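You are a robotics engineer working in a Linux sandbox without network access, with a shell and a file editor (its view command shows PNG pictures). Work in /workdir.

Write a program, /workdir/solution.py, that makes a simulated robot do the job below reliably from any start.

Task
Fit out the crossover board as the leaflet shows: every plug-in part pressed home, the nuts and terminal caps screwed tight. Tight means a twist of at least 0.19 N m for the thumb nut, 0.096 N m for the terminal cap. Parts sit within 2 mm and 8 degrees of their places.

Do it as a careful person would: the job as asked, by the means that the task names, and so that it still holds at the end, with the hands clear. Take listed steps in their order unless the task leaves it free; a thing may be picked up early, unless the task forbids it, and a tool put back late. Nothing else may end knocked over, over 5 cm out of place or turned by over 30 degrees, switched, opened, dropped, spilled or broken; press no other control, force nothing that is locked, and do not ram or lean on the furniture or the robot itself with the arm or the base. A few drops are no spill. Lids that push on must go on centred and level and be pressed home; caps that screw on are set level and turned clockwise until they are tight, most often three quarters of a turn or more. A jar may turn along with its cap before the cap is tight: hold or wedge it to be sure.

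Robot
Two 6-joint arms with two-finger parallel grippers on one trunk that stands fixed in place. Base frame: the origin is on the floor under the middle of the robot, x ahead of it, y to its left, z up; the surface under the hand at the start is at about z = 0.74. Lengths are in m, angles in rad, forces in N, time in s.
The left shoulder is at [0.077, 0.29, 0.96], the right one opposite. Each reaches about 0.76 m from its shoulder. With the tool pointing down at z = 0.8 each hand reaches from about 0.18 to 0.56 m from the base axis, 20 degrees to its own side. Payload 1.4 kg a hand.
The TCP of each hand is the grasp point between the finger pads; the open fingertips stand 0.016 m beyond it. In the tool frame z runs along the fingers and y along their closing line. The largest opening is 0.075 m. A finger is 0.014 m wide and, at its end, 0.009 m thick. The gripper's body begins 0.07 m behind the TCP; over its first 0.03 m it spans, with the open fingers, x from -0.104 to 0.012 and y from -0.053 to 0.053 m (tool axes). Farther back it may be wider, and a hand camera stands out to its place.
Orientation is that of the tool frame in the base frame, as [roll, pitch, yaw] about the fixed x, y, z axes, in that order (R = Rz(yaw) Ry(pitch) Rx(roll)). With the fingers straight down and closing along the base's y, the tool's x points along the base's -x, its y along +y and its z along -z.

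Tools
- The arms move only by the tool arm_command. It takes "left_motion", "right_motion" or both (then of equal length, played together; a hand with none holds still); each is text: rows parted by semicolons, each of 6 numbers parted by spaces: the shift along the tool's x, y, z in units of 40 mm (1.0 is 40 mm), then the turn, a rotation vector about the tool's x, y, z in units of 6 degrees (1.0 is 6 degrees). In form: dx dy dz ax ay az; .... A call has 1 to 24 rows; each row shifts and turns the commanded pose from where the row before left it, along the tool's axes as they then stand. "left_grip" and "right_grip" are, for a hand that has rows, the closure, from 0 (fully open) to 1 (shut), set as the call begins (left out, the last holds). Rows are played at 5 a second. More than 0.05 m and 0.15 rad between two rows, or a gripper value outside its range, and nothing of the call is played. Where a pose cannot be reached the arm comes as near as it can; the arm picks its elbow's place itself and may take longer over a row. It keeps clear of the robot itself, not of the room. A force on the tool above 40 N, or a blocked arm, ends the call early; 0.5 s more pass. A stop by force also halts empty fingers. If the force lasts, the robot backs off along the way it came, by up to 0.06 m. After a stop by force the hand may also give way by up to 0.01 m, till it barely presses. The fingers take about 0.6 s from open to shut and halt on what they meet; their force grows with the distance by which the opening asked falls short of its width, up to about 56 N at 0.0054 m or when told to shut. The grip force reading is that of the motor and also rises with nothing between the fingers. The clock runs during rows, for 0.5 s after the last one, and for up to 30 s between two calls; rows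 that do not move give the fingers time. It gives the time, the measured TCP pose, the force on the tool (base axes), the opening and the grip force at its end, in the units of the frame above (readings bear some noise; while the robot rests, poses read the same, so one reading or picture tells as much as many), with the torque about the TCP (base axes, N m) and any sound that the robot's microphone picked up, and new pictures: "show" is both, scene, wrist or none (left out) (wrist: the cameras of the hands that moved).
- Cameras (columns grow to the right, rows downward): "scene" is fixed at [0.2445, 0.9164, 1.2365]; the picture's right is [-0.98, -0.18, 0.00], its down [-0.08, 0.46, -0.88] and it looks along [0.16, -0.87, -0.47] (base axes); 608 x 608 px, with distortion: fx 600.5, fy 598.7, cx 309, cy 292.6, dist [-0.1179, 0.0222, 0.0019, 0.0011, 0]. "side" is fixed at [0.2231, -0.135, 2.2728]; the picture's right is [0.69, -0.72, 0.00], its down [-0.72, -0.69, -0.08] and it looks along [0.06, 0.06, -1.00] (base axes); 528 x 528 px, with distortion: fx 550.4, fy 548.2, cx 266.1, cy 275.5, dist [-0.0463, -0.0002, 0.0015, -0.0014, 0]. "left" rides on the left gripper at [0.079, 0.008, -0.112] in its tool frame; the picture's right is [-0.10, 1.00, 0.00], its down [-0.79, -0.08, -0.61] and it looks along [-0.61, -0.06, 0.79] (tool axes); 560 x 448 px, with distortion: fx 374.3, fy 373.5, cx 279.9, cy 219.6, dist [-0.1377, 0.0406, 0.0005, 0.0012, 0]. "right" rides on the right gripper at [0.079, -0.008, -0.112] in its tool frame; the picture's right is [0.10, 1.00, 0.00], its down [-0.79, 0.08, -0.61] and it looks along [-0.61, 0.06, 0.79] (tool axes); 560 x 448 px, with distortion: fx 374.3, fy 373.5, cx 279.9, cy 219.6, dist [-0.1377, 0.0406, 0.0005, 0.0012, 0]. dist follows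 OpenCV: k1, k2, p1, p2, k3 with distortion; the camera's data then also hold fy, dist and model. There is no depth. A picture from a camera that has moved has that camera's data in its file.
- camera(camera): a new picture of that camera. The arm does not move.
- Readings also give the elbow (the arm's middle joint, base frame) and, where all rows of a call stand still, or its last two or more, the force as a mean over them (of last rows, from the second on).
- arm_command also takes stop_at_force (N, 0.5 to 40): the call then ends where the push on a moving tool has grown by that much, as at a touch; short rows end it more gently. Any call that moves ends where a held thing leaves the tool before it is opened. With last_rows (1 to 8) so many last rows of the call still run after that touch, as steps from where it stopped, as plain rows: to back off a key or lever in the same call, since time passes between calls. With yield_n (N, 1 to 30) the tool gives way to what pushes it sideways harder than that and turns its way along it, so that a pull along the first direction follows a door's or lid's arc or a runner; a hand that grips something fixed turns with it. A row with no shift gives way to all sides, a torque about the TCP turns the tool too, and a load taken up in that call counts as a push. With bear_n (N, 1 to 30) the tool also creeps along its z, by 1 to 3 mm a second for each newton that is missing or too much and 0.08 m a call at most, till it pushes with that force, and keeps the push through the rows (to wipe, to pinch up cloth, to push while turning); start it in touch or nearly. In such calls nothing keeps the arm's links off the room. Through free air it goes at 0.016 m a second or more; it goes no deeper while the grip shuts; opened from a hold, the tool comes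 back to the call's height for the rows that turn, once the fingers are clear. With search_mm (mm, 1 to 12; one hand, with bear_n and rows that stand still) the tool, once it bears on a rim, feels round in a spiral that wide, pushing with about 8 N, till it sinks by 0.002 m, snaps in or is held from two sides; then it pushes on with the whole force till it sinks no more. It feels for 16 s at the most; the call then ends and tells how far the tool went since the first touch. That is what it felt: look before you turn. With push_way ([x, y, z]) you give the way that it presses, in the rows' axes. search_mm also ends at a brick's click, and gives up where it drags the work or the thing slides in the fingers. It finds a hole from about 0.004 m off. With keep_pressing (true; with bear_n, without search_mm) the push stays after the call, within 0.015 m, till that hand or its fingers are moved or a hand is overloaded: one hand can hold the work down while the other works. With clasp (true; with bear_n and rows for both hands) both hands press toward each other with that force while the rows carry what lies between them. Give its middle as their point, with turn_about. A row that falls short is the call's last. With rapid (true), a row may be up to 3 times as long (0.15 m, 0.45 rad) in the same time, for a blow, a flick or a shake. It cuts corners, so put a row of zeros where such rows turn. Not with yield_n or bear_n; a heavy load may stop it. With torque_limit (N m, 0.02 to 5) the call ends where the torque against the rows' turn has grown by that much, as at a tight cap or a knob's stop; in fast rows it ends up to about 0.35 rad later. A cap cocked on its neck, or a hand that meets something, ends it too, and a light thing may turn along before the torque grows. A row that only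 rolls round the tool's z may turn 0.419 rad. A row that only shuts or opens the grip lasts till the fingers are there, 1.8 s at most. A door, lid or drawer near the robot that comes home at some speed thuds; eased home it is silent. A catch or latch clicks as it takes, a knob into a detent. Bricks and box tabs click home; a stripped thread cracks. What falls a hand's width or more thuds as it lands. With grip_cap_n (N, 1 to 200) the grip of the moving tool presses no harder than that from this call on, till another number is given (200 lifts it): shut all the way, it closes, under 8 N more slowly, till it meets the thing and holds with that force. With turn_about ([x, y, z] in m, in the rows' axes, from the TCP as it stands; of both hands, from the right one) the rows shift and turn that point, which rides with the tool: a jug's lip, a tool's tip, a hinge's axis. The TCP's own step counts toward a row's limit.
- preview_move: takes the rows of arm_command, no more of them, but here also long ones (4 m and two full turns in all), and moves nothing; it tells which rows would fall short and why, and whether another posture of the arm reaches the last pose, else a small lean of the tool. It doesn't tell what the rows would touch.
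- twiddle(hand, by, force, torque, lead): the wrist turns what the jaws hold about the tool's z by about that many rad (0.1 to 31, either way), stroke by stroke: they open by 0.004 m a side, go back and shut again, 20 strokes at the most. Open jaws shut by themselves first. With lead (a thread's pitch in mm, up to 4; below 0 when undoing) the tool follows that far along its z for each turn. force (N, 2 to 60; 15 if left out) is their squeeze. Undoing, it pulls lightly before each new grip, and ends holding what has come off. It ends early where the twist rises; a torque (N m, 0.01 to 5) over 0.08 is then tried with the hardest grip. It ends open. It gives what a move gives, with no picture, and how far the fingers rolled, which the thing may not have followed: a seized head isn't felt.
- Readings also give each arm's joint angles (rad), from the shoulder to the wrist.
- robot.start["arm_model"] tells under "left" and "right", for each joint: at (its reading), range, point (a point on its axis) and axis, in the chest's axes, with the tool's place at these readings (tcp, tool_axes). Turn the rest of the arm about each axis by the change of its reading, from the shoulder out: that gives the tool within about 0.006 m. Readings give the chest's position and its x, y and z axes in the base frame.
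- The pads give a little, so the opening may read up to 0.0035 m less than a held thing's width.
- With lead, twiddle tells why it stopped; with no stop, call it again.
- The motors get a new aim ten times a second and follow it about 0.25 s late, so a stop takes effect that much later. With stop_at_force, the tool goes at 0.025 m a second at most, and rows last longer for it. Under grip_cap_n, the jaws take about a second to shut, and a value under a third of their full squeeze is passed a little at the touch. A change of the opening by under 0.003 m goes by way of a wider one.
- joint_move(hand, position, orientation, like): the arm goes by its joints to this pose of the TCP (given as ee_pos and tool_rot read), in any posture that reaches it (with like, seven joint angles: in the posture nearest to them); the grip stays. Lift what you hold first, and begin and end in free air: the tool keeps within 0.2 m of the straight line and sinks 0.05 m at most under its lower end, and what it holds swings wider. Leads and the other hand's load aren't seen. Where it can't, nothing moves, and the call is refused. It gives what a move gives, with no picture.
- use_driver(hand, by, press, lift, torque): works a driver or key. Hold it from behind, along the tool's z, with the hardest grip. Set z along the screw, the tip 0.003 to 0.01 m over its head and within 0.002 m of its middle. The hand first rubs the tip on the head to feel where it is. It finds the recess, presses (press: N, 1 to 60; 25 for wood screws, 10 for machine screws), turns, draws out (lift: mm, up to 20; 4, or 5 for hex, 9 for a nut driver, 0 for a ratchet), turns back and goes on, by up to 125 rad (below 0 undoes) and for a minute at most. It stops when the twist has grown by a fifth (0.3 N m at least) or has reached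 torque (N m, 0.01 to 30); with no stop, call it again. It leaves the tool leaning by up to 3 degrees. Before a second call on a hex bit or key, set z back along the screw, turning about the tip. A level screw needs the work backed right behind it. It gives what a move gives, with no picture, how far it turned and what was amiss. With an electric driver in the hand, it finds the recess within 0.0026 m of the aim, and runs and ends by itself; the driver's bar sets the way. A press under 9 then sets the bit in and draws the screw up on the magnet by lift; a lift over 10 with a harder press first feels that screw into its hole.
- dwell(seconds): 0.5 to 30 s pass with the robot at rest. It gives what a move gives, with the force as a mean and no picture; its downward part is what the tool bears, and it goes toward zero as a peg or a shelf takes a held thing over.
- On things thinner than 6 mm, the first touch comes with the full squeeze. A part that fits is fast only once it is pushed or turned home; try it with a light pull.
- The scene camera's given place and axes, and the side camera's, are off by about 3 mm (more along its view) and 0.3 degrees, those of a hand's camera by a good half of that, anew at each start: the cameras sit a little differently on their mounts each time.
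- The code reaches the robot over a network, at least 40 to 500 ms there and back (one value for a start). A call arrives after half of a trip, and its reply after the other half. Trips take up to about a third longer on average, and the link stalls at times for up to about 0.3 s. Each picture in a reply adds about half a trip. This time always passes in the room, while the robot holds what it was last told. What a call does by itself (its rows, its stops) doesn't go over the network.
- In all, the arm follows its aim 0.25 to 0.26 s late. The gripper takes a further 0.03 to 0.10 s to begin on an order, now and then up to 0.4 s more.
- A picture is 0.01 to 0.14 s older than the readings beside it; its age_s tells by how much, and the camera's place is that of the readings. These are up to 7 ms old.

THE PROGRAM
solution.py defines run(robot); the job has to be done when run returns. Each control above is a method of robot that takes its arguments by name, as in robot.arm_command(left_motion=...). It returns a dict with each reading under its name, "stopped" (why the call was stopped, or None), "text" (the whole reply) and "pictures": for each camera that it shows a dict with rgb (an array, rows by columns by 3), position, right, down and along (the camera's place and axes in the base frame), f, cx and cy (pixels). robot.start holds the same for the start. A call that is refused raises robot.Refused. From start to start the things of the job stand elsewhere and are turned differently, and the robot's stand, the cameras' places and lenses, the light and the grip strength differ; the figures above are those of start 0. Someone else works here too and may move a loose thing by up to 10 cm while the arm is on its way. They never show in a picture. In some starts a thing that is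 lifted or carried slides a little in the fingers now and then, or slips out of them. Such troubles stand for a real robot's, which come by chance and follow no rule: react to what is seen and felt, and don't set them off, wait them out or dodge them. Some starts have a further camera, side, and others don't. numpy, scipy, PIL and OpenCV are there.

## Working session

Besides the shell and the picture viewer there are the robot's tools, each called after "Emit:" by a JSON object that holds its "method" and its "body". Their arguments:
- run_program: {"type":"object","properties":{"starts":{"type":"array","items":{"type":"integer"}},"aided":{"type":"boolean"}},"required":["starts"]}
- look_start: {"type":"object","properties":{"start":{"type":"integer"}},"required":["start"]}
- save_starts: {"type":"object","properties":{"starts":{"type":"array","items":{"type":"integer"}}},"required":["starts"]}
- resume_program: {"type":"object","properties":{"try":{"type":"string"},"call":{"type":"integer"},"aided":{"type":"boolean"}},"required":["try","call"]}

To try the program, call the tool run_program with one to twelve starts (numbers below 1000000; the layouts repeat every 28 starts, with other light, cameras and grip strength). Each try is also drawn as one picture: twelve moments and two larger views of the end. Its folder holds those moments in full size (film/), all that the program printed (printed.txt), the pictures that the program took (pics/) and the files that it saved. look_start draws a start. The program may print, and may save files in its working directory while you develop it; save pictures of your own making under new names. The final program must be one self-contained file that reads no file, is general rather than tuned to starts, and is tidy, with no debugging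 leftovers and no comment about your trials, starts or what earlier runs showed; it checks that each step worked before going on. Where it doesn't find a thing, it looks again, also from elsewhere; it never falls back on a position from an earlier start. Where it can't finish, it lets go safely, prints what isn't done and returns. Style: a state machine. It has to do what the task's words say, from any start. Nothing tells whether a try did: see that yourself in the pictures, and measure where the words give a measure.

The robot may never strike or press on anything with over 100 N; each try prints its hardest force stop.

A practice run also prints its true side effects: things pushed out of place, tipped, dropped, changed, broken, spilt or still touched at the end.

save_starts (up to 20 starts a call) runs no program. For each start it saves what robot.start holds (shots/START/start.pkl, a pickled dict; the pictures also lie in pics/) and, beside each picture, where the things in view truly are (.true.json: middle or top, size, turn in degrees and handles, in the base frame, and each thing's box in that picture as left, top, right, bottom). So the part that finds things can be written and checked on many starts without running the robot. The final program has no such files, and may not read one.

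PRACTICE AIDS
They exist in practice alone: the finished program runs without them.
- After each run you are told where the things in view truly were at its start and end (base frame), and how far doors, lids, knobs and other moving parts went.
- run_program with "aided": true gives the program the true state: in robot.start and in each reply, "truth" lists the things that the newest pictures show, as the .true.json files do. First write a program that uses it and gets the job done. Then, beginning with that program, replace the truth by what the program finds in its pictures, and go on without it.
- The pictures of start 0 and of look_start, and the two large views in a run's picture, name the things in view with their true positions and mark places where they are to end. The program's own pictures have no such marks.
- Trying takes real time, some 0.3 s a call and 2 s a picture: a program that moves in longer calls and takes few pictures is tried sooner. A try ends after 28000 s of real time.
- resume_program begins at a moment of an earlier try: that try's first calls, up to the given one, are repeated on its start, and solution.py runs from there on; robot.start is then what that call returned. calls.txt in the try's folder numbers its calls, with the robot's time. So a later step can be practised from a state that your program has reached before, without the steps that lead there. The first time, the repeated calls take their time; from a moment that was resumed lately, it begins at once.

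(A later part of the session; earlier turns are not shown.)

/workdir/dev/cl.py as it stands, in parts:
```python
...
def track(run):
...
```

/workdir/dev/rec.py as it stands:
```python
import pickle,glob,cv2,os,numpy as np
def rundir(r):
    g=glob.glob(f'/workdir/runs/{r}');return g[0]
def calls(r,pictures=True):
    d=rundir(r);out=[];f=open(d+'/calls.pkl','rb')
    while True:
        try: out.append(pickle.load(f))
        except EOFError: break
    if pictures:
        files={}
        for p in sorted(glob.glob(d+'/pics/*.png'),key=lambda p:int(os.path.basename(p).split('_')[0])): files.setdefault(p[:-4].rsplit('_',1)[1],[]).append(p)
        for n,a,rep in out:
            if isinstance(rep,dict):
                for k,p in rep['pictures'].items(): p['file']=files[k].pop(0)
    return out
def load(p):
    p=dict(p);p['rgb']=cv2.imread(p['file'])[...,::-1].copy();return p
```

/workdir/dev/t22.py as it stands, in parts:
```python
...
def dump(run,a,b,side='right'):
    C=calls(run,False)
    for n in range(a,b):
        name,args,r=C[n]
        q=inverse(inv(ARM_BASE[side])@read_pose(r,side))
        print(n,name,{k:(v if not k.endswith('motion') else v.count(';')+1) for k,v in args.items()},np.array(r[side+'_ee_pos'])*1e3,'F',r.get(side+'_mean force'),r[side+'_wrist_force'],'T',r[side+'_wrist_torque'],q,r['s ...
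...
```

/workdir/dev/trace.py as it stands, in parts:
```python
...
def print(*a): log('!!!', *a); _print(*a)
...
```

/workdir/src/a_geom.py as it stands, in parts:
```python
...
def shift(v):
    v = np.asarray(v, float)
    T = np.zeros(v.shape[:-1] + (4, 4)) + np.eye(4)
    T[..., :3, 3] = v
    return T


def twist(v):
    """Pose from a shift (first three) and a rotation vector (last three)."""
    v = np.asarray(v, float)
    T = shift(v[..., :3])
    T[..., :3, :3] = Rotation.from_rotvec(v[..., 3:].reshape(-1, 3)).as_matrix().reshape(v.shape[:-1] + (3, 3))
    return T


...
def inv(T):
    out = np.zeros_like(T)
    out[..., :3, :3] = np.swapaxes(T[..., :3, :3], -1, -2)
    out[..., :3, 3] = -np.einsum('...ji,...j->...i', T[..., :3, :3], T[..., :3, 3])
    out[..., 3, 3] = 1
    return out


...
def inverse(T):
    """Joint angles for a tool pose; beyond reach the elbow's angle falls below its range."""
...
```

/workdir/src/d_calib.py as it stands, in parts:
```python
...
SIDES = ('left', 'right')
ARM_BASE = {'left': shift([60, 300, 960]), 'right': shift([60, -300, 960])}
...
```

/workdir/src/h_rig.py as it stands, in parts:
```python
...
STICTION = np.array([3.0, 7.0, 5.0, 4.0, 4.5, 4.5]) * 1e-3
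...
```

```bash
cd /workdir/dev; cat > t57.py <<'E'
from cl import *
from scipy.optimize import least_squares
import pickle
data=[]
for st in (9,26,14,23,2,3):
    C,out=track(f'024_start{st}')
    for s in SIDES:
        seg=[];segs=[seg];sense=np.zeros(6);prev=None
        for n,o in enumerate(out):
            if not o or s not in o: continue
            rows,q,c,p=o[s];r=C[n][2]
            if r['stopped']: seg=[];segs.append(seg);prev=q;continue
            if prev is not None and len(rows)>=5 and len(rows)<24 and np.abs(q-prev).max()>0.12 and 'torque_limit' not in C[n][1] and 'rapid' not in C[n][1]:
                d=np.diff(np.vstack([prev,rows]),axis=0)
                tail=rows[-1]-rows[max(-len(rows),-5)]
                seg.append((c,q,tail))
            prev=q
        for seg in segs:
            if len(seg)<15: continue
            c,q,tail=map(np.array,zip(*seg));sg=np.clip(tail/0.02,-1,1)
            f=lambda x:(inverse(inv(ARM_BASE[s])@shift([400,0,800])@twist(x*[1,1,1,.001,.001,.001])@shift([-400,0,-800])@c)-q)
            x=least_squares(lambda x:((f(x)-sg*STICTION)/STICTION).ravel(),np.zeros(6),loss='soft_l1').x
            e=f(x)*1e3;ok=np.abs(sg)==1
            print(st,s,len(seg),x,'fric',np.array([np.median((e*sg)[ok[:,j],j]) for j in range(6)]),'sd',np.std(e-sg*STICTION*1e3,0),'bias',np.mean(e-sg*STICTION*1e3,0))
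            data.append((st,s,q,e,sg))
pickle.dump(data,open('/tmp/slack.pkl','wb'))
E
python t57.py
```

```text
9 left 23 [-0.   0.8 -0.4 -0.1  1.1  0.7] fric [2.3 6.1 3.  5.2 5.1 2.5] sd [2.2 4.  7.4 4.9 2.5 3.1] bias [ 0.   0.8 -0.5 -0.  -0.3 -1. ]
9 left 118 [ 1.6 -0.7 -1.1  0.9  1.7  3.8] fric [2.7 5.9 3.4 2.5 4.  4.1] sd [3.5 5.9 8.2 7.  2.5 5.4] bias [-0.3  0.3 -1.   0.1  0.6  0.2]
9 right 65 [-1.6  0.2 -5.  -5.8  2.5  1.9] fric [3.2 6.  2.8 2.9 4.5 3.9] sd [ 3.5  6.7 11.3 10.4  4.9  4.2] bias [-0.   2.5 -0.5 -1.7  0.1 -0.3]
9 right 84 [-0.5 -0.7 -1.3 -3.   1.3  0.5] fric [3.5 6.1 3.7 4.3 4.5 2.9] sd [3.2 5.8 8.9 6.6 3.1 3.9] bias [-0.1 -0.2  0.3 -0.8 -0.4 -0.2]
26 left 22 [-0.3  0.7 -0.4  1.4  0.9  0.3] fric [2.9 6.  2.5 4.7 4.  5.1] sd [1.9 3.9 6.7 4.9 2.  3.3] bias [ 0.  -0.4 -0.   0.7  0.5 -1.1]
26 left 111 [ 3.2 -1.6 -1.8 -1.1 -1.4  9. ] fric [3.5 5.7 4.6 4.5 5.2 4.2] sd [2.8 6.3 6.8 5.1 3.5 4.4] bias [-0.   0.9 -1.2 -0.7  0.5 -0.9]
26 right 53 [-1.6 -0.8 -1.  -1.3  1.1  1.8] fric [2.3 6.4 4.2 3.4 4.  4.1] sd [2.7 4.6 5.3 4.6 2.9 4.4] bias [ 0.1 -0.2 -0.1 -0.2  0.8 -1.3]
26 right 35 [ 0.4 -0.3 -0.4 -2.7  2.1 -0.8] fric [3.  7.1 5.5 4.8 3.9 4.6] sd [2.8 4.1 5.4 3.7 2.2 2.9] bias [ 0.  -1.   0.1 -0.5 -0.5  0.7]
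26 right 69 [ 3.5 -1.9 -0.5  2.7  2.7 -2. ] fric [3.2 7.3 4.8 5.3 5.  5.1] sd [4.2 6.8 8.2 6.8 3.2 5.8] bias [-0.5 -0.3 -0.5 -0.9 -0.7 -0.5]
14 left 27 [-0.2  0.1 -0.8  0.5  0.  -0.1] fric [2.7 7.  3.7 3.2 5.7 4.5] sd [2.9 4.2 7.1 5.4 2.2 3.6] bias [-0.2 -0.9  0.1 -0.2 -0.6  0.4]
14 left 79 [ 1.6 -1.2 -3.1  0.7  1.3 11. ] fric [2.7 5.6 4.2 3.2 4.6 4.5] sd [2.5 4.4 4.7 6.5 2.5 4.8] bias [ 0.  -0.3 -0.6 -0.4 -0.2  0.2]
14 right 60 [ 1.4 -1.4 -0.4 -1.1 -1.6 -2.3] fric [1.6 7.  4.6 4.8 4.4 3.2] sd [7.4 7.1 9.1 6.9 4.8 4.9] bias [ 1.7 -1.  -0.5 -1.1 -0.4  2.5]
14 right 68 [  68.9   42.7  239.5  366.1 -562.5  -46.2] fric [ -7.8 -35.5  25.6  67.5  40.2  -8.8] sd [ 85.  196.5 128.  282.3 214.5 131.9] bias [ -12.9  -80.7   22.5 -123.7   -0.2    3.4]
23 left 29 [-0.2  0.1  0.4 -1.7  0.   0.6] fric [2.9 5.2 0.4 4.9 4.8 2.8] sd [2.5 4.4 5.3 4.3 1.8 2.8] bias [-0.  -1.1 -0.1  0.6  0.   0.7]
23 left 102 [ 3.5 -3.5  0.6 -7.4  6.5  8. ] fric [2.  5.9 5.8 5.2 5.3 4.2] sd [2.9 5.1 6.5 6.3 3.7 5.8] bias [ 0.1  0.8 -0.5  0.2  0.7 -0.3]
23 right 50 [-1.7 -0.3 -1.2 -0.1  2.8  1.2] fric [3.5 6.8 3.9 3.7 5.6 2.9] sd [ 2.8  8.  12.5 10.9  2.9  4.5] bias [-0.2 -0.1  1.1  0.9  0.7 -2.4]
23 right 78 [-0.2 -1.2 -0.4 -3.3 -0.1 -3.8] fric [3.3 6.2 5.3 4.  4.9 4.7] sd [3.1 5.8 7.4 8.4 3.1 5.4] bias [ 0.1  0.4  0.2 -0.6  0.5  0.6]
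2 left 48 [-0.1 -0.1  0.3  0.2  0.4 -1.5] fric [2.2 5.7 1.2 3.2 4.4 4.8] sd [ 2.6  5.7 11.   7.4  2.1  3.7] bias [ 0.   0.3 -0.8  0.4 -0.4  0.7]
2 left 154 [ 1.4  2.1  3.2 -0.1  5.5 -2.4] fric [2.9 5.8 1.4 3.4 4.2 3.9] sd [ 2.8  8.1 15.5 10.1  2.8  3.6] bias [ 0.  -0.9  2.7  0.  -0.5 -0.5]
2 right 66 [ 2.7 -0.4 -1.  -3.8 -0.9 -3.2] fric [3.1 8.1 6.  3.3 5.3 4.5] sd [ 4.8 10.2 15.1  9.4  5.3  4.5] bias [ 0.3 -3.4 -1.  -1.8  0.1  1.9]
2 right 16 [ 0.4  0.2  0.5  3.3 -2.8  7.5] fric [ 3.2  6.3 -0.8  0.8  5.6  3.2] sd [1.9 4.3 7.8 4.2 3.1 3.4] bias [-0.1  0.6 -2.3 -0.5 -0.4 -0.5]
2 right 18 [-1.9 -1.2  0.2 -2.1  2.1  9.5] fric [2.4 8.9 3.7 4.  5.  4.5] sd [2.  4.7 7.6 5.9 1.7 3. ] bias [ 0.2 -0.1 -0.4  0.6  0.1  0.3]
2 right 102 [ 0.3 -1.4  0.5 -5.2  7.9 -0.2] fric [3.6 9.3 2.1 7.1 5.3 4.9] sd [ 3.4 13.  25.  15.3  3.3  4.1] bias [-0.1 -1.6  3.8  0.6  1.6  0.5]
3 left 29 [-1.2 -0.4  0.9  0.4  0.9 -0.6] fric [2.3 5.9 2.3 5.6 4.1 4.2] sd [2.1 4.7 7.9 5.1 2.7 3.5] bias [-0.  -0.5  2.1  0.2  0.8  0.6]
3 left 82 [ 1.5  0.7 -1.1  1.8 -3.   5.8] fric [3.  8.2 4.3 3.1 5.1 5.1] sd [2.  4.7 5.8 5.3 2.7 3.5] bias [ 0.  -0.2  0.1  0.4  0.4 -0.5]
3 right 60 [ 0.5 -2.8 -2.2 -3.   0.3 -1. ] fric [1.4 8.1 4.9 4.7 5.5 3.3] sd [ 4.2  6.4  9.5 10.5  3.4  4.9] bias [-0.3 -0.8 -0.3 -1.3  0.4  0.4]
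3 right 56 [-0.8  0.1 -0.  -1.1 -1.9 -3.7] fric [3.5 6.  5.1 4.9 4.8 4.6] sd [2.7 4.2 4.9 5.6 2.7 3.6] bias [ 0.   0.6 -0.  -0.4  0.7 -0.1]
```

```bash
cd /workdir; ls; wc -l src/*.py; ls dev | tr '\n' ' '; ls runs | tail -20; df -h /workdir | tail -1; free -m
```

```text
dev
pics
runs
shots
solution.py
src
start0
   135 src/a_geom.py
   135 src/b_model.py
   280 src/c_view.py
    98 src/d_calib.py
    86 src/e_hand.py
   217 src/f_fit.py
    86 src/f_paint.py
    70 src/g_space.py
   229 src/h_rig.py
   184 src/i_move.py
   341 src/j_grasp.py
   254 src/k_see.py
   169 src/l_work.py
   148 src/m_fit.py
   209 src/n_main.py
  2641 total
aid.py ba1.py base0.py base1.py build.py cam.py cl.py data.py ed.py exp1.py exp10.py exp11.py exp2.py exp3.py exp4.py exp5.py exp6.py exp7.py exp8.py exp9.py fake.py harness.py kcal.py kcal2.py kcal3.py kin0.py lag.py masks.pkl meas.py meas2.py mont.py mos.py rec.py replay.py sdata.py seq.py sheet.py sheet_a.png sheet_b.png sheet_c.png state.py stats.py t.png t1.png t1.py t10.py t11.py t12.py t13.py t14.py t15.py t16.py t17.py t18.py t19.py t2.pkl t2.png t2.py t20.py t21.py t22.py t23.py t24.py t3.png t3.py t30.py t31.py t32.py t33.py t34.py t35.py t36.py t37.py t38.py t39.py t4.py t40.py t41.py t42.py t43.py t44.py t45.py t46.py t5.py t50.py t51.py t52.py t53.py t54.py t55.py t56.py t57.py t6.py t7.py t8.py t9.py t_track.py trace.py vdata.py 016_start10
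016_start17
016_start20
016_start24
016_start27
016_start4
016_start51
017_start14
018_start14
019_start14
020_start14
021_start14
022_start14
023_start14
024_start14
024_start2
024_start23
024_start26
024_start3
024_start9
/dev/vda        252G  1.9G   80G   3% /
               total        used        free      shared  buff/cache   available
Mem:            3987         333        3453          13         421        3653
Swap:              0           0           0
```

```bash
cd /workdir; cat src/a_geom.py src/b_model.py
```

```text
import numpy as np
import cv2
from scipy.spatial.transform import Rotation

DEG = np.pi / 180
EX, EY, EZ = np.eye(3)


# ---------------------------------------------------------------- geometry
# Lengths are in mm. Poses are 4 x 4 matrices and may be stacked.

def turn(axis, angle):
    """Rotation about the x (0), y (1) or z (2) axis."""
    angle = np.asarray(angle, float)
    i, j = (axis + 1) % 3, (axis + 2) % 3
    T = np.zeros(angle.shape + (4, 4))
    T[..., axis, axis] = T[..., 3, 3] = 1
    T[..., i, i] = T[..., j, j] = np.cos(angle)
    T[..., j, i] = np.sin(angle)
    T[..., i, j] = -T[..., j, i]
    return T


def shift(v):
    v = np.asarray(v, float)
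    T = np.zeros(v.shape[:-1] + (4, 4)) + np.eye(4)
    T[..., :3, 3] = v
    return T


def twist(v):
    """Pose from a shift (first three) and a rotation vector (last three)."""
    v = np.asarray(v, float)
    T = shift(v[..., :3])
    T[..., :3, :3] = Rotation.from_rotvec(v[..., 3:].reshape(-1, 3)).as_matrix().reshape(v.shape[:-1] + (3, 3))
    return T


def untwist(T):
    turns = Rotation.from_matrix(T[..., :3, :3].reshape(-1, 3, 3)).as_rotvec()
    return np.concatenate([T[..., :3, 3], turns.reshape(T.shape[:-2] + (3,))], -1)


def inv(T):
    out = np.zeros_like(T)
    out[..., :3, :3] = np.swapaxes(T[..., :3, :3], -1, -2)
    out[..., :3, 3] = -np.einsum('...ji,...j->...i', T[..., :3, :3], T[..., :3, 3])
    out[..., 3, 3] = 1
    return out


def apply(T, points):
    return points @ np.swapaxes(T[..., :3, :3], -1, -2) + (T[..., None, :3, 3] if T.ndim > 2 else T[:3, 3])


def frame(x, z, origin):
    """Pose with the given z axis, and its x axis as near to x as can be."""
    z = unit(z)
    y = unit(np.cross(z, x))
    T = shift(origin)
    T[:3, :3] = np.stack([np.cross(y, z), y, z], -1)
    return T


def unit(v):
    v = np.asarray(v, float)
    return v / (norm(v)[..., None] + 1e-12)


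def norm(v):
    return np.sqrt(np.sum(np.square(v), -1))


def wrap(angle, period=2 * np.pi):
    return (angle + period / 2) % period - period / 2


def downward(point, yaw=0.0, tilt=0.0):
    """Tool pose that points down, tilted by tilt towards the heading yaw."""
    return shift(point) @ turn(2, yaw) @ turn(1, np.pi - np.asarray(tilt))


# -------------------------------------------------------------- kinematics
# Joint angles: base, shoulder, elbow, wrist pitch, wrist yaw, roll; alike for both arms.

SHOULDER, UPPER_ARM, FOREARM, FOREARM_BEND, WRIST = 20.0, 264.0, 252.2, 0.2402, 74.0
HAND = np.array([44.0, 0.0, 166.3])
JOINT_LOW = np.array([-2.5, -1.53, 0.36, -1.53, -1.53, -2.05])
JOINT_HIGH = np.array([2.5, 2.05, 3.05, 1.53, 1.53, 2.05])


def arm_points(q):
    """Shoulder, elbow, wrist pitch joint and wrist centre, from the arm's base."""
    pitch = np.stack([q[..., 1], q[..., 1] + q[..., 2] - FOREARM_BEND, q[..., 1:4].sum(-1)], -1)
    links = np.array([UPPER_ARM, FOREARM, WRIST])
    zero = np.zeros(q.shape[:-1] + (1,))
    out = SHOULDER + np.concatenate([zero, np.cumsum(links * np.sin(pitch), -1)], -1)
    up = np.concatenate([zero, np.cumsum(links * np.cos(pitch), -1)], -1)
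    return np.stack([out * np.cos(q[..., :1]), out * np.sin(q[..., :1]), up], -1)


def forward(q):
    T = turn(2, q[..., 0]) @ turn(1, q[..., 1:4].sum(-1)) @ turn(0, q[..., 4]) @ turn(2, q[..., 5])
    T[..., :3, 3] = arm_points(q)[..., 3, :] + T[..., :3, :3] @ HAND
    return T


def inverse(T):
    """Joint angles for a tool pose; beyond reach the elbow's angle falls below its range."""
    centre = T[..., :3, 3] - T[..., :3, :3] @ HAND
    heading = np.arctan2(centre[..., 1], centre[..., 0])
    M = turn(2, -heading) @ T
    pitch = np.arctan2(M[..., 0, 2], M[..., 2, 2]) % (2 * np.pi)
    out = np.hypot(centre[..., 0], centre[..., 1]) - SHOULDER - WRIST * np.sin(pitch)
    up = centre[..., 2] - WRIST * np.cos(pitch)
    cosine = (out ** 2 + up ** 2 - UPPER_ARM ** 2 - FOREARM ** 2) / (2 * UPPER_ARM * FOREARM)
    bend = np.arccos(np.clip(cosine, -1, 1))
    shoulder = np.arctan2(out, up) - np.arctan2(FOREARM * np.sin(bend), UPPER_ARM + FOREARM * np.cos(bend))
    elbow = bend + FOREARM_BEND
    return np.stack([heading, shoulder, elbow - np.maximum(cosine - 1, 0), pitch - shoulder - elbow,
                     -np.arcsin(np.clip(M[..., 1, 2], -1, 1)), np.arctan2(M[..., 1, 0], M[..., 1, 1])], -1)


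def joint_room(q):
    """Distance of the nearest joint from the end of its range."""
    return np.minimum(q - JOINT_LOW, JOINT_HIGH - q).min(-1)


def weight_torques(q):
    """Rough torques (N m) of the arm's own weight."""
    pitch = q[..., 1:4].sum(-1)
    wrist = (0.82 + 0.47 * np.cos(q[..., 4])) * np.sin(pitch)
    elbow = wrist + 4.6 * np.sin(q[..., 1] + q[..., 2] - FOREARM_BEND)
    shoulder = elbow + 7.8 * np.sin(q[..., 1])
    return np.stack([0 * wrist, shoulder, elbow, wrist, 0.47 * np.sin(q[..., 4]) * np.cos(pitch), 0 * wrist], -1)
from a_geom import *
from dataclasses import dataclass


# ------------------------------------------------------------------ the kit
# Board frame: origin in the middle of the printed face, x towards the coils, y towards the rails.

TABLE = -16.0
TABLE_FRONT = -150.0
SOCKET_TOP = 9.0
PIN_LENGTH = 8.0


@dataclass(frozen=True)
class Kind:
    """A sort of part. Its frame lies in the middle of the body: z up when fitted, y along the pins' row."""
    name: str
    size: tuple
    colour: str
    pitch: float = 0.0
    round: bool = False
    torque: float = 0.0
    lead: float = 0.0
    hub: float = 0.0

    @property
    def half(self):
        return np.array(self.size) / 2

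    @property
    def bevel(self):
        return 0.9 if self.pitch or self.torque else 0.3

    @property
    def flank(self):
        """From which height to which the part has its full width."""
        return self.hub - self.half[2], self.half[2]


LARGE_COIL = Kind('large coil', (56, 56, 26), 'black', round=True)
MEDIUM_COIL = Kind('medium coil', (44, 44, 22), 'white', round=True)
SMALL_COIL = Kind('small coil', (34, 34, 18), 'green', round=True)
NUT = Kind('thumb nut', (26, 26, 13), 'brass', round=True, torque=0.19, lead=0.8, hub=4)
RED_CAP = Kind('red terminal cap', (21, 21, 19), 'red', round=True, torque=0.096, lead=1.1)
BLACK_CAP = Kind('black terminal cap', (21, 21, 19), 'black', round=True, torque=0.096, lead=1.1)
FILM = Kind('film capacitor', (16, 31, 25), 'red', 22.5)
BOX = Kind('box capacitor', (13, 26, 20), 'yellow', 15)
CAN = Kind('can capacitor', (22, 22, 32), 'blue', 10, round=True)
LINK = Kind('link plug', (12, 16, 22), 'purple', 8)
CEMENT = Kind('cement resistor', (12, 26, 26), 'white', 18)
POWER = Kind('power resistor', (12, 20, 30), 'green', 12.5)
FUSE = Kind('tweeter fuse', (10, 29, 20), 'orange', 20)
LOAD = Kind('load plug', (18, 36, 22), 'grey', 26)


@dataclass(frozen=True)
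class Place:
    """Where a part belongs: on a seat at (x, y, z), with the top of its stud or socket at mouth."""
    kind: Kind
    x: float
    y: float
    z: float = SOCKET_TOP
    mouth: float = SOCKET_TOP

    @property
    def pose(self):
        return shift([self.x, self.y, self.z + self.kind.half[2]])

    @property
    def lift(self):
        """How far above its seat the part rests when it misses its stud or socket."""
        return self.mouth - self.z + PIN_LENGTH * bool(self.kind.pitch)


LEAFLET_STEPS = [
    [Place(LARGE_COIL, 55, 105, 0, 36), Place(MEDIUM_COIL, 55, 20, 0, 32), Place(SMALL_COIL, 55, -55, 0, 28)],
    [Place(NUT, 55, 105, 26, 36), Place(NUT, 55, 20, 22, 32), Place(NUT, 55, -55, 18, 28),
     Place(RED_CAP, 62, -124, 12, 21), Place(BLACK_CAP, 4, -124, 12, 21)],
    [Place(FILM, -10, 115), Place(FILM, -10, 15)],
    [Place(BOX, -10, 65), Place(CAN, -10, -35), Place(LINK, -10, -78)],
    [Place(CEMENT, -62, 115), Place(POWER, -62, 65), Place(CEMENT, -62, 15)],
    [Place(FUSE, -62, -40), Place(LOAD, -62, -105)],
]
PLACES = [place for step in LEAFLET_STEPS for place in step]
KINDS = list(dict.fromkeys(place.kind for place in PLACES))
SOCKETS = [place for place in PLACES if place.kind.pitch]
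RAIL_X, RAIL_Y, RAIL_WIDTH = (40.0, -50.0), (185.0, 435.0), 32.0


class Solid:
    """A box, or a cylinder about its z axis."""

    def __init__(self, pose, half, round=False):
        self.pose, self.half, self.round = pose, np.array(half, float), round
        self.centre, self.extent = pose[:3, 3], np.abs(pose[:3, :3]) @ self.half

    def distance(self, points):
        p = np.abs((points - self.pose[:3, 3]) @ self.pose[:3, :3])
        if self.round:
            d = np.stack([np.hypot(p[..., 0], p[..., 1]) - self.half[0], p[..., 2] - self.half[2]], -1)
        else:
            d = p - self.half
        return norm(np.maximum(d, 0)) + np.minimum(d.max(-1), 0)

    def hides(self, eye, points, margin=0.0):
        """Whether the lines of sight from the eye to the points pass through the solid."""
        start = (eye - self.pose[:3, 3]) @ self.pose[:3, :3]
        way = (points - eye) @ self.pose[:3, :3] + 1e-9
        half = self.half + margin
        a, b = (-half - start) / way, (half - start) / way
        near, far = np.minimum(a, b).max(-1), np.maximum(a, b).min(-1)
        if self.round:
            square = np.sum(way[..., :2] ** 2, -1)
            middle = -(way[..., :2] @ start[:2]) / square
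            spread = middle ** 2 - (start[:2] @ start[:2] - half[0] ** 2) / square
            root = np.sqrt(np.maximum(spread, 0))
            near, far = np.maximum(near, middle - root), np.minimum(far, middle + root)
        return (near < far) & (near < 1) & (far > 0)


def block(x, y, z, round=False):
    low, high = np.transpose([x, y, z]).astype(float)
    return Solid(shift((low + high) / 2), (high - low) / 2, round)


def post(x, y, radius, top):
    return block((x - radius, x + radius), (y - radius, y + radius), (0, top), True)


BOARD = [block((-103, 103), (-158, 158), (TABLE, -4)), block((-95, 95), (-150, 150), (TABLE, 0))]
RAILS = [block((x - RAIL_WIDTH / 2, x + RAIL_WIDTH / 2), RAIL_Y, (TABLE, 0)) for x in RAIL_X]
FITTINGS = ([block((s.x - 5, s.x + 5), (s.y - s.kind.pitch / 2 - 4, s.y + s.kind.pitch / 2 + 4), (0, SOCKET_TOP))
             for s in SOCKETS]
            + [post(p.x, p.y, 2.5, p.mouth) for p in PLACES if p.kind.torque]
            + [post(p.x, p.y, 11, p.z) for p in PLACES if p.kind in (RED_CAP, BLACK_CAP)])
```

```bash
cd /workdir; cat src/h_rig.py src/i_move.py
```

```text
from g_space import *


# ----------------------------------------------------------------- the arms

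STICTION = np.array([3.0, 7.0, 5.0, 4.0, 4.5, 4.5]) * 1e-3
STIFFNESS = np.array([80, 80, 80, 10, 10, 10.0])
ROW_UNITS = np.repeat([40, 6 * DEG], 3)
ROW_SHIFT, ROW_TURN = 42.0, 0.135


class Trouble(Exception):
    """A step did not work out."""


class Arm:
    """One arm: its readings, the aim that its motors hold, and what it carries."""

    def __init__(self, side, calibration, reply):
        self.side, self.calibration = side, calibration
        self.joints = self.aim = inverse(inv(ARM_BASE[side]) @ read_pose(reply, side))
        self.heading = self.sense = np.zeros(6)
        self.trim = np.eye(4)
        self.load = None
        self.clear_opening = None
        self.read(reply)

    def read(self, reply):
        joints = inverse(inv(ARM_BASE[self.side]) @ read_pose(reply, self.side))
        self.sense = np.clip(self.sense + self.heading * np.abs(joints - self.joints) / 0.003, -1, 1)
        self.joints = joints
        self.opening = 1000 * reply[self.side + '_grip_width']
        self.squeeze = reply[self.side + '_grasp_force']
        self.force = np.array(reply.get(self.side + '_mean force', reply[self.side + '_wrist_force']), float)

    def aim_through(self, aims):
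        """The rows of arm_command that take the motors through these aims."""
        aims = np.vstack([self.aim, aims])
        for step in np.diff(aims, axis=0):
            self.heading = np.where(np.abs(step) > 0.0005, np.sign(step), self.heading)
        self.aim = aims[-1]
        poses = forward(aims)
        rows = untwist(inv(poses[:-1]) @ poses[1:]) / ROW_UNITS
        return ';'.join(' '.join(f'{value:.6f}' for value in row) for row in rows)

    @property
    def pose(self):
        return self.calibration.tool(self.side, self.joints, self.sense) @ self.trim

    @property
    def has_lost_load(self):
        return bool(self.load) and self.opening < 4

    @property
    def mount(self):
        return self.calibration.arms[self.side]['mount']

    @property
    def hand(self):
        return Hand(self.pose, self.opening)

    def solve(self, pose):
        return self.calibration.joints(self.side, pose @ inv(self.trim))

    def tool(self, joints):
        return self.calibration.tool(self.side, joints)

    def links(self, joints):
        balls = link_balls(self.calibration.true_joints(self.side, joints))
        balls[..., :3] = apply(self.calibration.arms[self.side]['origin'], balls[..., :3])
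        return balls

    def balls(self, joints, opening=None):
        """The whole arm, with what it carries, as balls."""
        hand = hand_balls(self.opening if opening is None else opening)
        if self.load:
            hand = np.vstack([hand, place_balls(self.load.in_hand, part_balls(self.load.kind))])
        return np.concatenate([self.links(joints), place_balls(self.tool(joints), hand)], -2)

    def can_take(self, joints, room=0.05):
        """Whether the joints are in range, with the hand clear of its own arm."""
        fine = joint_room(joints) > room
        links = link_balls(joints[fine])
        fine[fine] = ((ball_gaps(place_balls(forward(joints[fine]), BODY_BALLS[[0, 2, -1]]), links[:, :6]) > 5)
                      & (links[:, 6, 0] * np.cos(joints[fine][:, 0]) + links[:, 6, 1] * np.sin(joints[fine][:, 0]) > 90))
        return fine

    def strain(self, joints, point, force, torque=(0, 0, 0)):
        """How far beyond the joints the motors have to aim for a force (N) at a point of the tool, and a torque (N m)."""
        poses = self.tool(joints[..., None, :] + 1e-4 * np.vstack([np.zeros(6), np.eye(6)])) @ shift(point)
        moves = untwist(inv(poses[..., :1, :, :]) @ poses[..., 1:, :, :]) / 1e-4
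        axes = np.swapaxes(poses[..., 0, :3, :3], -1, -2)
        wrench = np.concatenate([axes @ np.multiply(force, 1e-3)[..., None], axes @ np.asarray(torque, float)[..., None]], -2)
        return (moves @ wrench)[..., 0] / STIFFNESS

    def aims(self, path):
        """Aims that draw the joints along the path in spite of their friction."""
        slack, aims = self.aim - self.joints, []
        for joints, step in zip(path, np.diff(np.vstack([self.joints, path]), axis=0)):
            slack = np.clip(slack + 1.5 * step, np.minimum(slack, -STICTION), np.maximum(slack, STICTION))
            aims.append(joints + slack)
        return np.array(aims)


def pace(paths, speed=1.0):
    """Dense joint paths of any lengths as rows of one length that start and end gently."""
    fine = np.linspace(0, 1, 100)

    def at(path, shares):
        return np.stack([np.interp(shares, np.linspace(0, 1, len(path)), column) for column in path.T], -1)

    effort = 1e-6
    for path in paths.values():
        poses = forward(at(path, fine))
        steps = untwist(inv(poses[:-1]) @ poses[1:])
        effort = np.maximum(effort, np.maximum(norm(steps[:, :3]) / ROW_SHIFT, norm(steps[:, 3:]) / ROW_TURN))
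    spent = np.concatenate([[0], np.cumsum(effort)])
    count = int(spent[-1] / speed * 1.1 + 1.7)
    weights = np.minimum(1, 0.5 * np.minimum(np.arange(count) + 1.2, count - np.arange(count)))
    shares = np.interp(np.cumsum(weights) / weights.sum() * spent[-1], spent, fine)
    return {key: at(path, shares) for key, path in paths.items()}


class Rig:
    """Both arms, moved and read in the board frame."""

    def __init__(self, robot):
        self.robot = robot
        self.calibration = Calibration()
        self.arms = [Arm(side, self.calibration, robot.start) for side in SIDES]

    def other(self, arm):
        return self.arms[1 - self.arms.index(arm)]

    def call(self, tool, **arguments):
        reply = getattr(self.robot, tool)(**arguments)
        for arm in self.arms:
            arm.read(reply)
        return reply

    def play(self, aims, grips=None, hold=0, show='none', **options):
        """Send the motors through the aims; grips are openings in mm. Only a torque limit may end the move early."""
        aims = {arm: np.vstack([rows] + [rows[-1:]] * hold) for arm, rows in aims.items()}
        count = len(next(iter(aims.values())))
        for first in range(0, count, 24):
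            arguments = {arm.side + '_grip': float(np.clip(1 - opening / OPEN, 0, 1)) for arm, opening in (grips or {}).items()}
            before = {arm: arm.aim for arm in aims}
            for arm, rows in aims.items():
                arguments[arm.side + '_motion'] = arm.aim_through(rows[first:first + 24])
            try:
                reply = self.call('arm_command', show=show if first + 24 >= count else 'none', **arguments, **options)
            except self.robot.Refused as refusal:
                for arm in aims:
                    arm.aim = before[arm]
                raise Trouble(f'a move was refused: {refusal}')
            if reply['stopped']:
                for arm in aims:
                    arm.aim = arm.joints.copy()
                if not ('torque_limit' in options and any(why in reply['stopped'] for why in ('torque grew', 'left the tool'))):
                    raise Trouble('a move was ' + reply['stopped'])
                break
        if any(arm.has_lost_load for arm in self.arms):
            raise Trouble('the part has slipped out of the fingers')
        return reply

    @staticmethod
    def anchor(*arms):
        """Take it that the motors aim near to where the joints are."""
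        for arm in arms:
            arm.aim = arm.joints + np.clip(arm.aim - arm.joints, -1.5 * STICTION, 1.5 * STICTION)

    def follow(self, paths, speed=1.0, **options):
        """Move the arms together along joint paths."""
        rows = pace({arm: np.vstack([arm.joints, path]) for arm, path in paths.items()}, speed)
        return self.play({arm: arm.aims(path) for arm, path in rows.items()}, **options)

    def press(self, arm, point, force, torque=(0, 0, 0), rows=3, **options):
        """Stay put, and build up a force at a point of the tool, and a torque."""
        goal = arm.joints + arm.strain(arm.joints, point, force, torque)
        return self.play({arm: np.linspace(arm.aim, goal, rows + 1)[1:]}, hold=2, **options)

    def line(self, arm, pose):
        path = arm.solve(between(arm.pose, pose, 8))
        if joint_room(path).min() < -0.02:
            raise Trouble('a pose is out of reach')
        return path

    def slide(self, arm, pose, speed=0.3, **options):
        """Move the tool on a straight line."""
        return self.follow({arm: self.line(arm, pose)}, speed, **options)

    def settle(self, arm, pose):
        """Nudge the fingertips, never by much more than the joints' friction, to where the tool pose puts them.

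        Returns the miss that is left."""
        for allowed in (1, 1, 1, 3, 3, np.inf):
            miss = apply(pose, FINGER_TIP * EZ) - apply(arm.pose, FINGER_TIP * EZ)
            if norm(miss) < allowed:
                return miss
            slack = arm.aim - arm.joints + arm.solve(shift(0.8 * miss) @ arm.pose) - arm.solve(arm.pose)
            self.play({arm: arm.joints + np.clip(slack, -3.5 * STICTION, 3.5 * STICTION)[None]}, hold=1)

    def grip(self, arm, opening, **options):
        return self.play({arm: arm.aim[None]}, {arm: opening}, **options)

    def view(self, arm, picture):
        view = View(picture, arm.pose @ arm.mount)
        view.free = hand_mask(view, arm.mount, arm.opening + 2 * bool(arm.load))
        view.cover(np.vstack([arm.links(arm.joints)[:6], self.other(arm).balls(self.other(arm).joints)]))
        view.hands = [each.hand for each in self.arms]
        return view

    def learn(self, arm, view, solids):
        """Look for the board in a fresh view; where it shows, improve the calibration and the view's pose."""
        calibration, side = self.calibration, arm.side
        if view.sees(view.project(PRINT_LINES[:, 2])).sum() < 14:
            return False
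        found = track_board(view, solids, np.clip(2 * calibration.doubt(side, arm.joints), 1.5, 8))
        if found is None:
            return False
        pose, information = found[:2]
        calibration.add(side, arm.joints, arm.sense, pose, information)
        calibration.fit(1)
        expected = calibration.camera(side, arm.joints, arm.sense) @ PIVOT
        gain = np.linalg.solve(information + np.linalg.inv(3 * calibration.MISFIT), information)
        view.pose = expected @ twist(gain @ untwist(inv(expected) @ pose @ PIVOT)) @ inv(PIVOT)
        arm.trim = inv(calibration.tool(side, arm.joints, arm.sense)) @ view.pose @ inv(arm.mount)
        view.hands = [each.hand for each in self.arms]
        return True
from h_rig import *
from itertools import islice


# ------------------------------------------------------- moving about the bench

PARKED = {side: inverse(inv(ARM_BASE[side]) @ downward([290, 440 * sign, 1000], 0.3 * sign))
          for side, sign in zip(SIDES, (1, -1))}
TRAVEL_GAP = 14.0


class Part:
    """A part, with its pose on the bench or in a hand.

    The score tells how well pictures bear the pose out; rough means that only its whereabouts are known."""

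    def __init__(self, kind, pose, score=0.0, rough=False):
        self.kind, self.pose, self.score, self.rough = kind, pose, score, rough
        self.sure = self.pins_known = False
        self.in_hand = self.place = None
        self.failures = 0

    @property
    def upright(self):
        return self.pose[2, 2] > 0.9

    @property
    def solids(self):
        kind = self.kind
        if self.rough:
            return [Solid(shift(self.pose[:3, 3]), [norm(kind.half[1:]) + 3] * 2 + [kind.half.max() + 5], True)]
        body = Solid(self.pose, kind.half, kind.round)
        if not kind.pitch or self.place:
            return [body]
        pins = self.pose @ shift([0, 0, -kind.half[2] - PIN_LENGTH / 2])
        return [body, Solid(pins, [1, kind.pitch / 2 + 1, PIN_LENGTH / 2])]


class Mover(Rig):
    """The rig, with what it knows of the things around it."""

    def __init__(self, robot):
        super().__init__(robot)
        self.parts = []
        self.backdrop = [BACK_OF_BENCH]
        self.random = np.random.default_rng(0)

    def things(self, skip=None):
        """What stands on the board and the table."""
        return FITTINGS + [solid for part in self.parts if part is not skip and part.in_hand is None for solid in part.solids]

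    def obstacles(self, skip=None):
        beam = Solid(self.calibration.arms['base'] @ BEAM.pose, BEAM.half)
        return [TABLE_TOP, beam] + self.backdrop + BOARD + RAILS + self.things(skip)

    def room(self, arm, joints, opening=None, skip=None):
        """How far the arm keeps from the obstacles at each set of joint angles."""
        return gaps(arm.balls(joints, opening)[..., 1:, :], self.obstacles(skip))

    @staticmethod
    def room_between(a, a_joints, b, b_joints):
        """How far two arms keep from each other."""
        a_balls, b_balls, links = a.balls(a_joints), b.balls(b_joints), len(LINK_BALLS) + 2
        return np.min([hand_gaps(a_balls, b.tool(b_joints), b.opening), hand_gaps(b_balls, a.tool(a_joints), a.opening),
                       ball_gaps(a_balls[..., :links, :], b_balls[..., :links, :]) - 10], 0)

    def raised(self, arm, joints, height):
        lifted = self.calibration.joints(arm.side, shift([0, 0, height]) @ arm.tool(joints))
        return lifted if joint_room(lifted) > 0.02 else np.clip(joints + np.array([0, -1.5, 1, 0, 0, 0]) * height / 400,
                                                                JOINT_LOW + 0.03, JOINT_HIGH - 0.03)

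    def routes(self, arm, goal, opening=None):
        """Joint paths to the goal that keep clear of the obstacles, the plainest first."""
        start = arm.joints
        detours = [[]]
        for height in (50, 110):
            up, over = self.raised(arm, start, height), self.raised(arm, goal, height)
            detours += [[self.raised(arm, (start + goal) / 2, height)], [up], [over], [up, over]]
        detours += [[up, PARKED[arm.side], over]]
        detours += [[up, (up + over) / 2 + self.random.normal(0, 0.4, 6), over] for _ in range(25)]
        for detour in detours:
            path = interpolate([start] + detour + [goal])
            if arm.can_take(path[2:-2], -0.03).all():
                room = self.room(arm, path, opening)
                if keeps_clear(room, TRAVEL_GAP):
                    yield path

    def travel(self, goals, grips=None, **options):
        """Take one arm or both to joint angles; an arm without a goal makes way if it has to."""
        grips = grips or {}
        goals = {arm: goals.get(arm, arm.joints) for arm in self.arms} | goals
        moving = [arm for arm in self.arms if goals[arm] is not arm.joints]
        openings = {arm: max(arm.opening, grips.get(arm, 0)) for arm in self.arms}
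        paths = {arm: next(self.routes(arm, goals[arm], openings[arm]), None) for arm in moving}
        if any(path is None for path in paths.values()):
            raise Trouble('there is no clear way')
        if not self.pass_each_other(paths):
            idle = self.other(moving[0]) if len(moving) == 1 else None
            aside = {idle: next(self.routes(idle, PARKED[idle.side]), idle.joints[None])} if idle else {}
            if not (idle and self.pass_each_other(paths | aside)):
                return self.travel_in_turn({arm: goals[arm] for arm in moving}, grips, **options)
            paths |= aside
        return self.run_paths(paths, grips, **options)

    def run_paths(self, paths, grips=None, **options):
        for arm in paths:
            arm.trim = np.eye(4)
        reply = self.follow(paths, grips={arm: grips[arm] for arm in grips or {} if arm in paths}, hold=1, **options)
        self.anchor(*paths)
        return reply

    def pass_each_other(self, paths):
        rows = pace({arm: paths.get(arm, np.array([arm.joints] * 2)) for arm in self.arms}, 0.6)
        a, b = (np.vstack([arm.joints, rows[arm]]) for arm in self.arms)
        return keeps_clear(self.room_between(self.arms[0], a, self.arms[1], b), 20)

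    def travel_in_turn(self, goals, grips, **options):
        """Park whichever arm is in the way, then move one arm after the other."""
        waiting, reply = list(goals), None
        unparked = [arm for arm in self.arms[::-1] if arm not in goals] + waiting[::-1]
        while waiting:
            moves = [(arm, goals[arm], waiting) for arm in waiting] + [(arm, PARKED[arm.side], unparked) for arm in unparked]
            for arm, goal, queue in moves:
                others = [each for each in waiting if each is not arm]
                blocked = self.room_between(arm, goal, self.other(arm), self.other(arm).joints) < 2
                if blocked or (queue is unparked and arm in goals and arm not in waiting):
                    continue
                routes = islice(self.routes(arm, goal, max(arm.opening, grips.get(arm, 0))), 8)
                path = next((path for path in routes if self.pass_each_other({arm: path})), None)
                if path is not None:
                    last = queue is waiting and not others
                    reply = self.run_paths({arm: path}, grips, **(options if last else {}))
                    queue.remove(arm)
                    break
            else:
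                raise Trouble('the arms are in each other\'s way')
        return reply

    def picture(self, camera, reply=None):
        """The camera's picture in the reply, or else a new one."""
        return (reply or {}).get('pictures', {}).get(camera) or self.robot.camera(camera=camera)['pictures'][camera]

    def look(self, arm, reply=None):
        view = self.view(arm, self.picture(arm.side, reply))
        carried = [Solid(each.pose @ each.load.in_hand, each.load.kind.half + 2, each.load.kind.round)
                   for each in self.arms if each.load]
        self.learn(arm, view, self.things() + carried + [self.other(arm).hand] * self.are_close())
        return view

    def are_close(self):
        return bool(norm(self.arms[0].pose[:3, 3] - self.arms[1].pose[:3, 3]) < 330)

    def viewpoints(self, arm, target, distances=(180, 240), elevations=(55, 88), apart_from=(), aims=(2, 19), count=1):
        """Joint angles at which the hand's camera has the target ahead of its fingers, the nearest first."""
        draw = lambda low, high: self.random.uniform(low, high, 3000)
        bearing = turn(2, draw(-np.pi, np.pi)) @ turn(1, (90 + draw(*elevations)) * DEG)
        cameras = (shift(target) @ bearing @ shift(-draw(*distances)[:, None] * EZ) @ turn(2, draw(-np.pi, np.pi))
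                   @ turn(0, -draw(*aims) * DEG))
        joints = self.calibration.joints(arm.side, cameras @ inv(arm.mount))
        cost = norm((joints - arm.joints) * [2, 2, 1.5, 1, 1, 0.7]) + 0.004 * norm(cameras[:, :3, 3] - target)
        cost += 2 * np.maximum(0.6 + (cameras @ inv(arm.mount))[:, 2, 2], 0)
        for view in apart_from:
            cost += 6 * np.maximum(0.55 - norm(unit(view.eye - target) + bearing[:, :3, 2]), 0)
        order = np.flatnonzero(arm.can_take(joints, 0.06))
        order, found = order[np.argsort(cost[order])], []
        for batch in (order[:8], order[8:80]):
            if len(batch) and len(found) < count:
                found += list(joints[batch[self.room(arm, joints[batch], None if arm.load else OPEN) > 20]])
        return found[:count]

    def look_from(self, arm, joints):
        return self.look(arm, self.go_alone(arm, joints, None if arm.load else OPEN))

    def go_alone(self, arm, joints, opening=None):
        """Take an arm to joint angles and a picture from there, with the other arm out of the way."""
        idle = self.other(arm)
        goals = {arm: joints} | ({idle: PARKED[idle.side]} if np.abs(idle.joints - PARKED[idle.side]).max() > 0.1 else {})
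        return self.travel(goals, {arm: opening} if opening else {}, show='wrist' if len(goals) == 1 else 'none')


def keeps_clear(room, gap):
    """Whether a path keeps the gap, or near its ends at least no less than the ends themselves."""
    steps = np.arange(len(room))
    return bool(np.all(room >= np.minimum(gap, np.minimum(room[0] + steps, room[-1] + steps[::-1]) - 1.5)))
```

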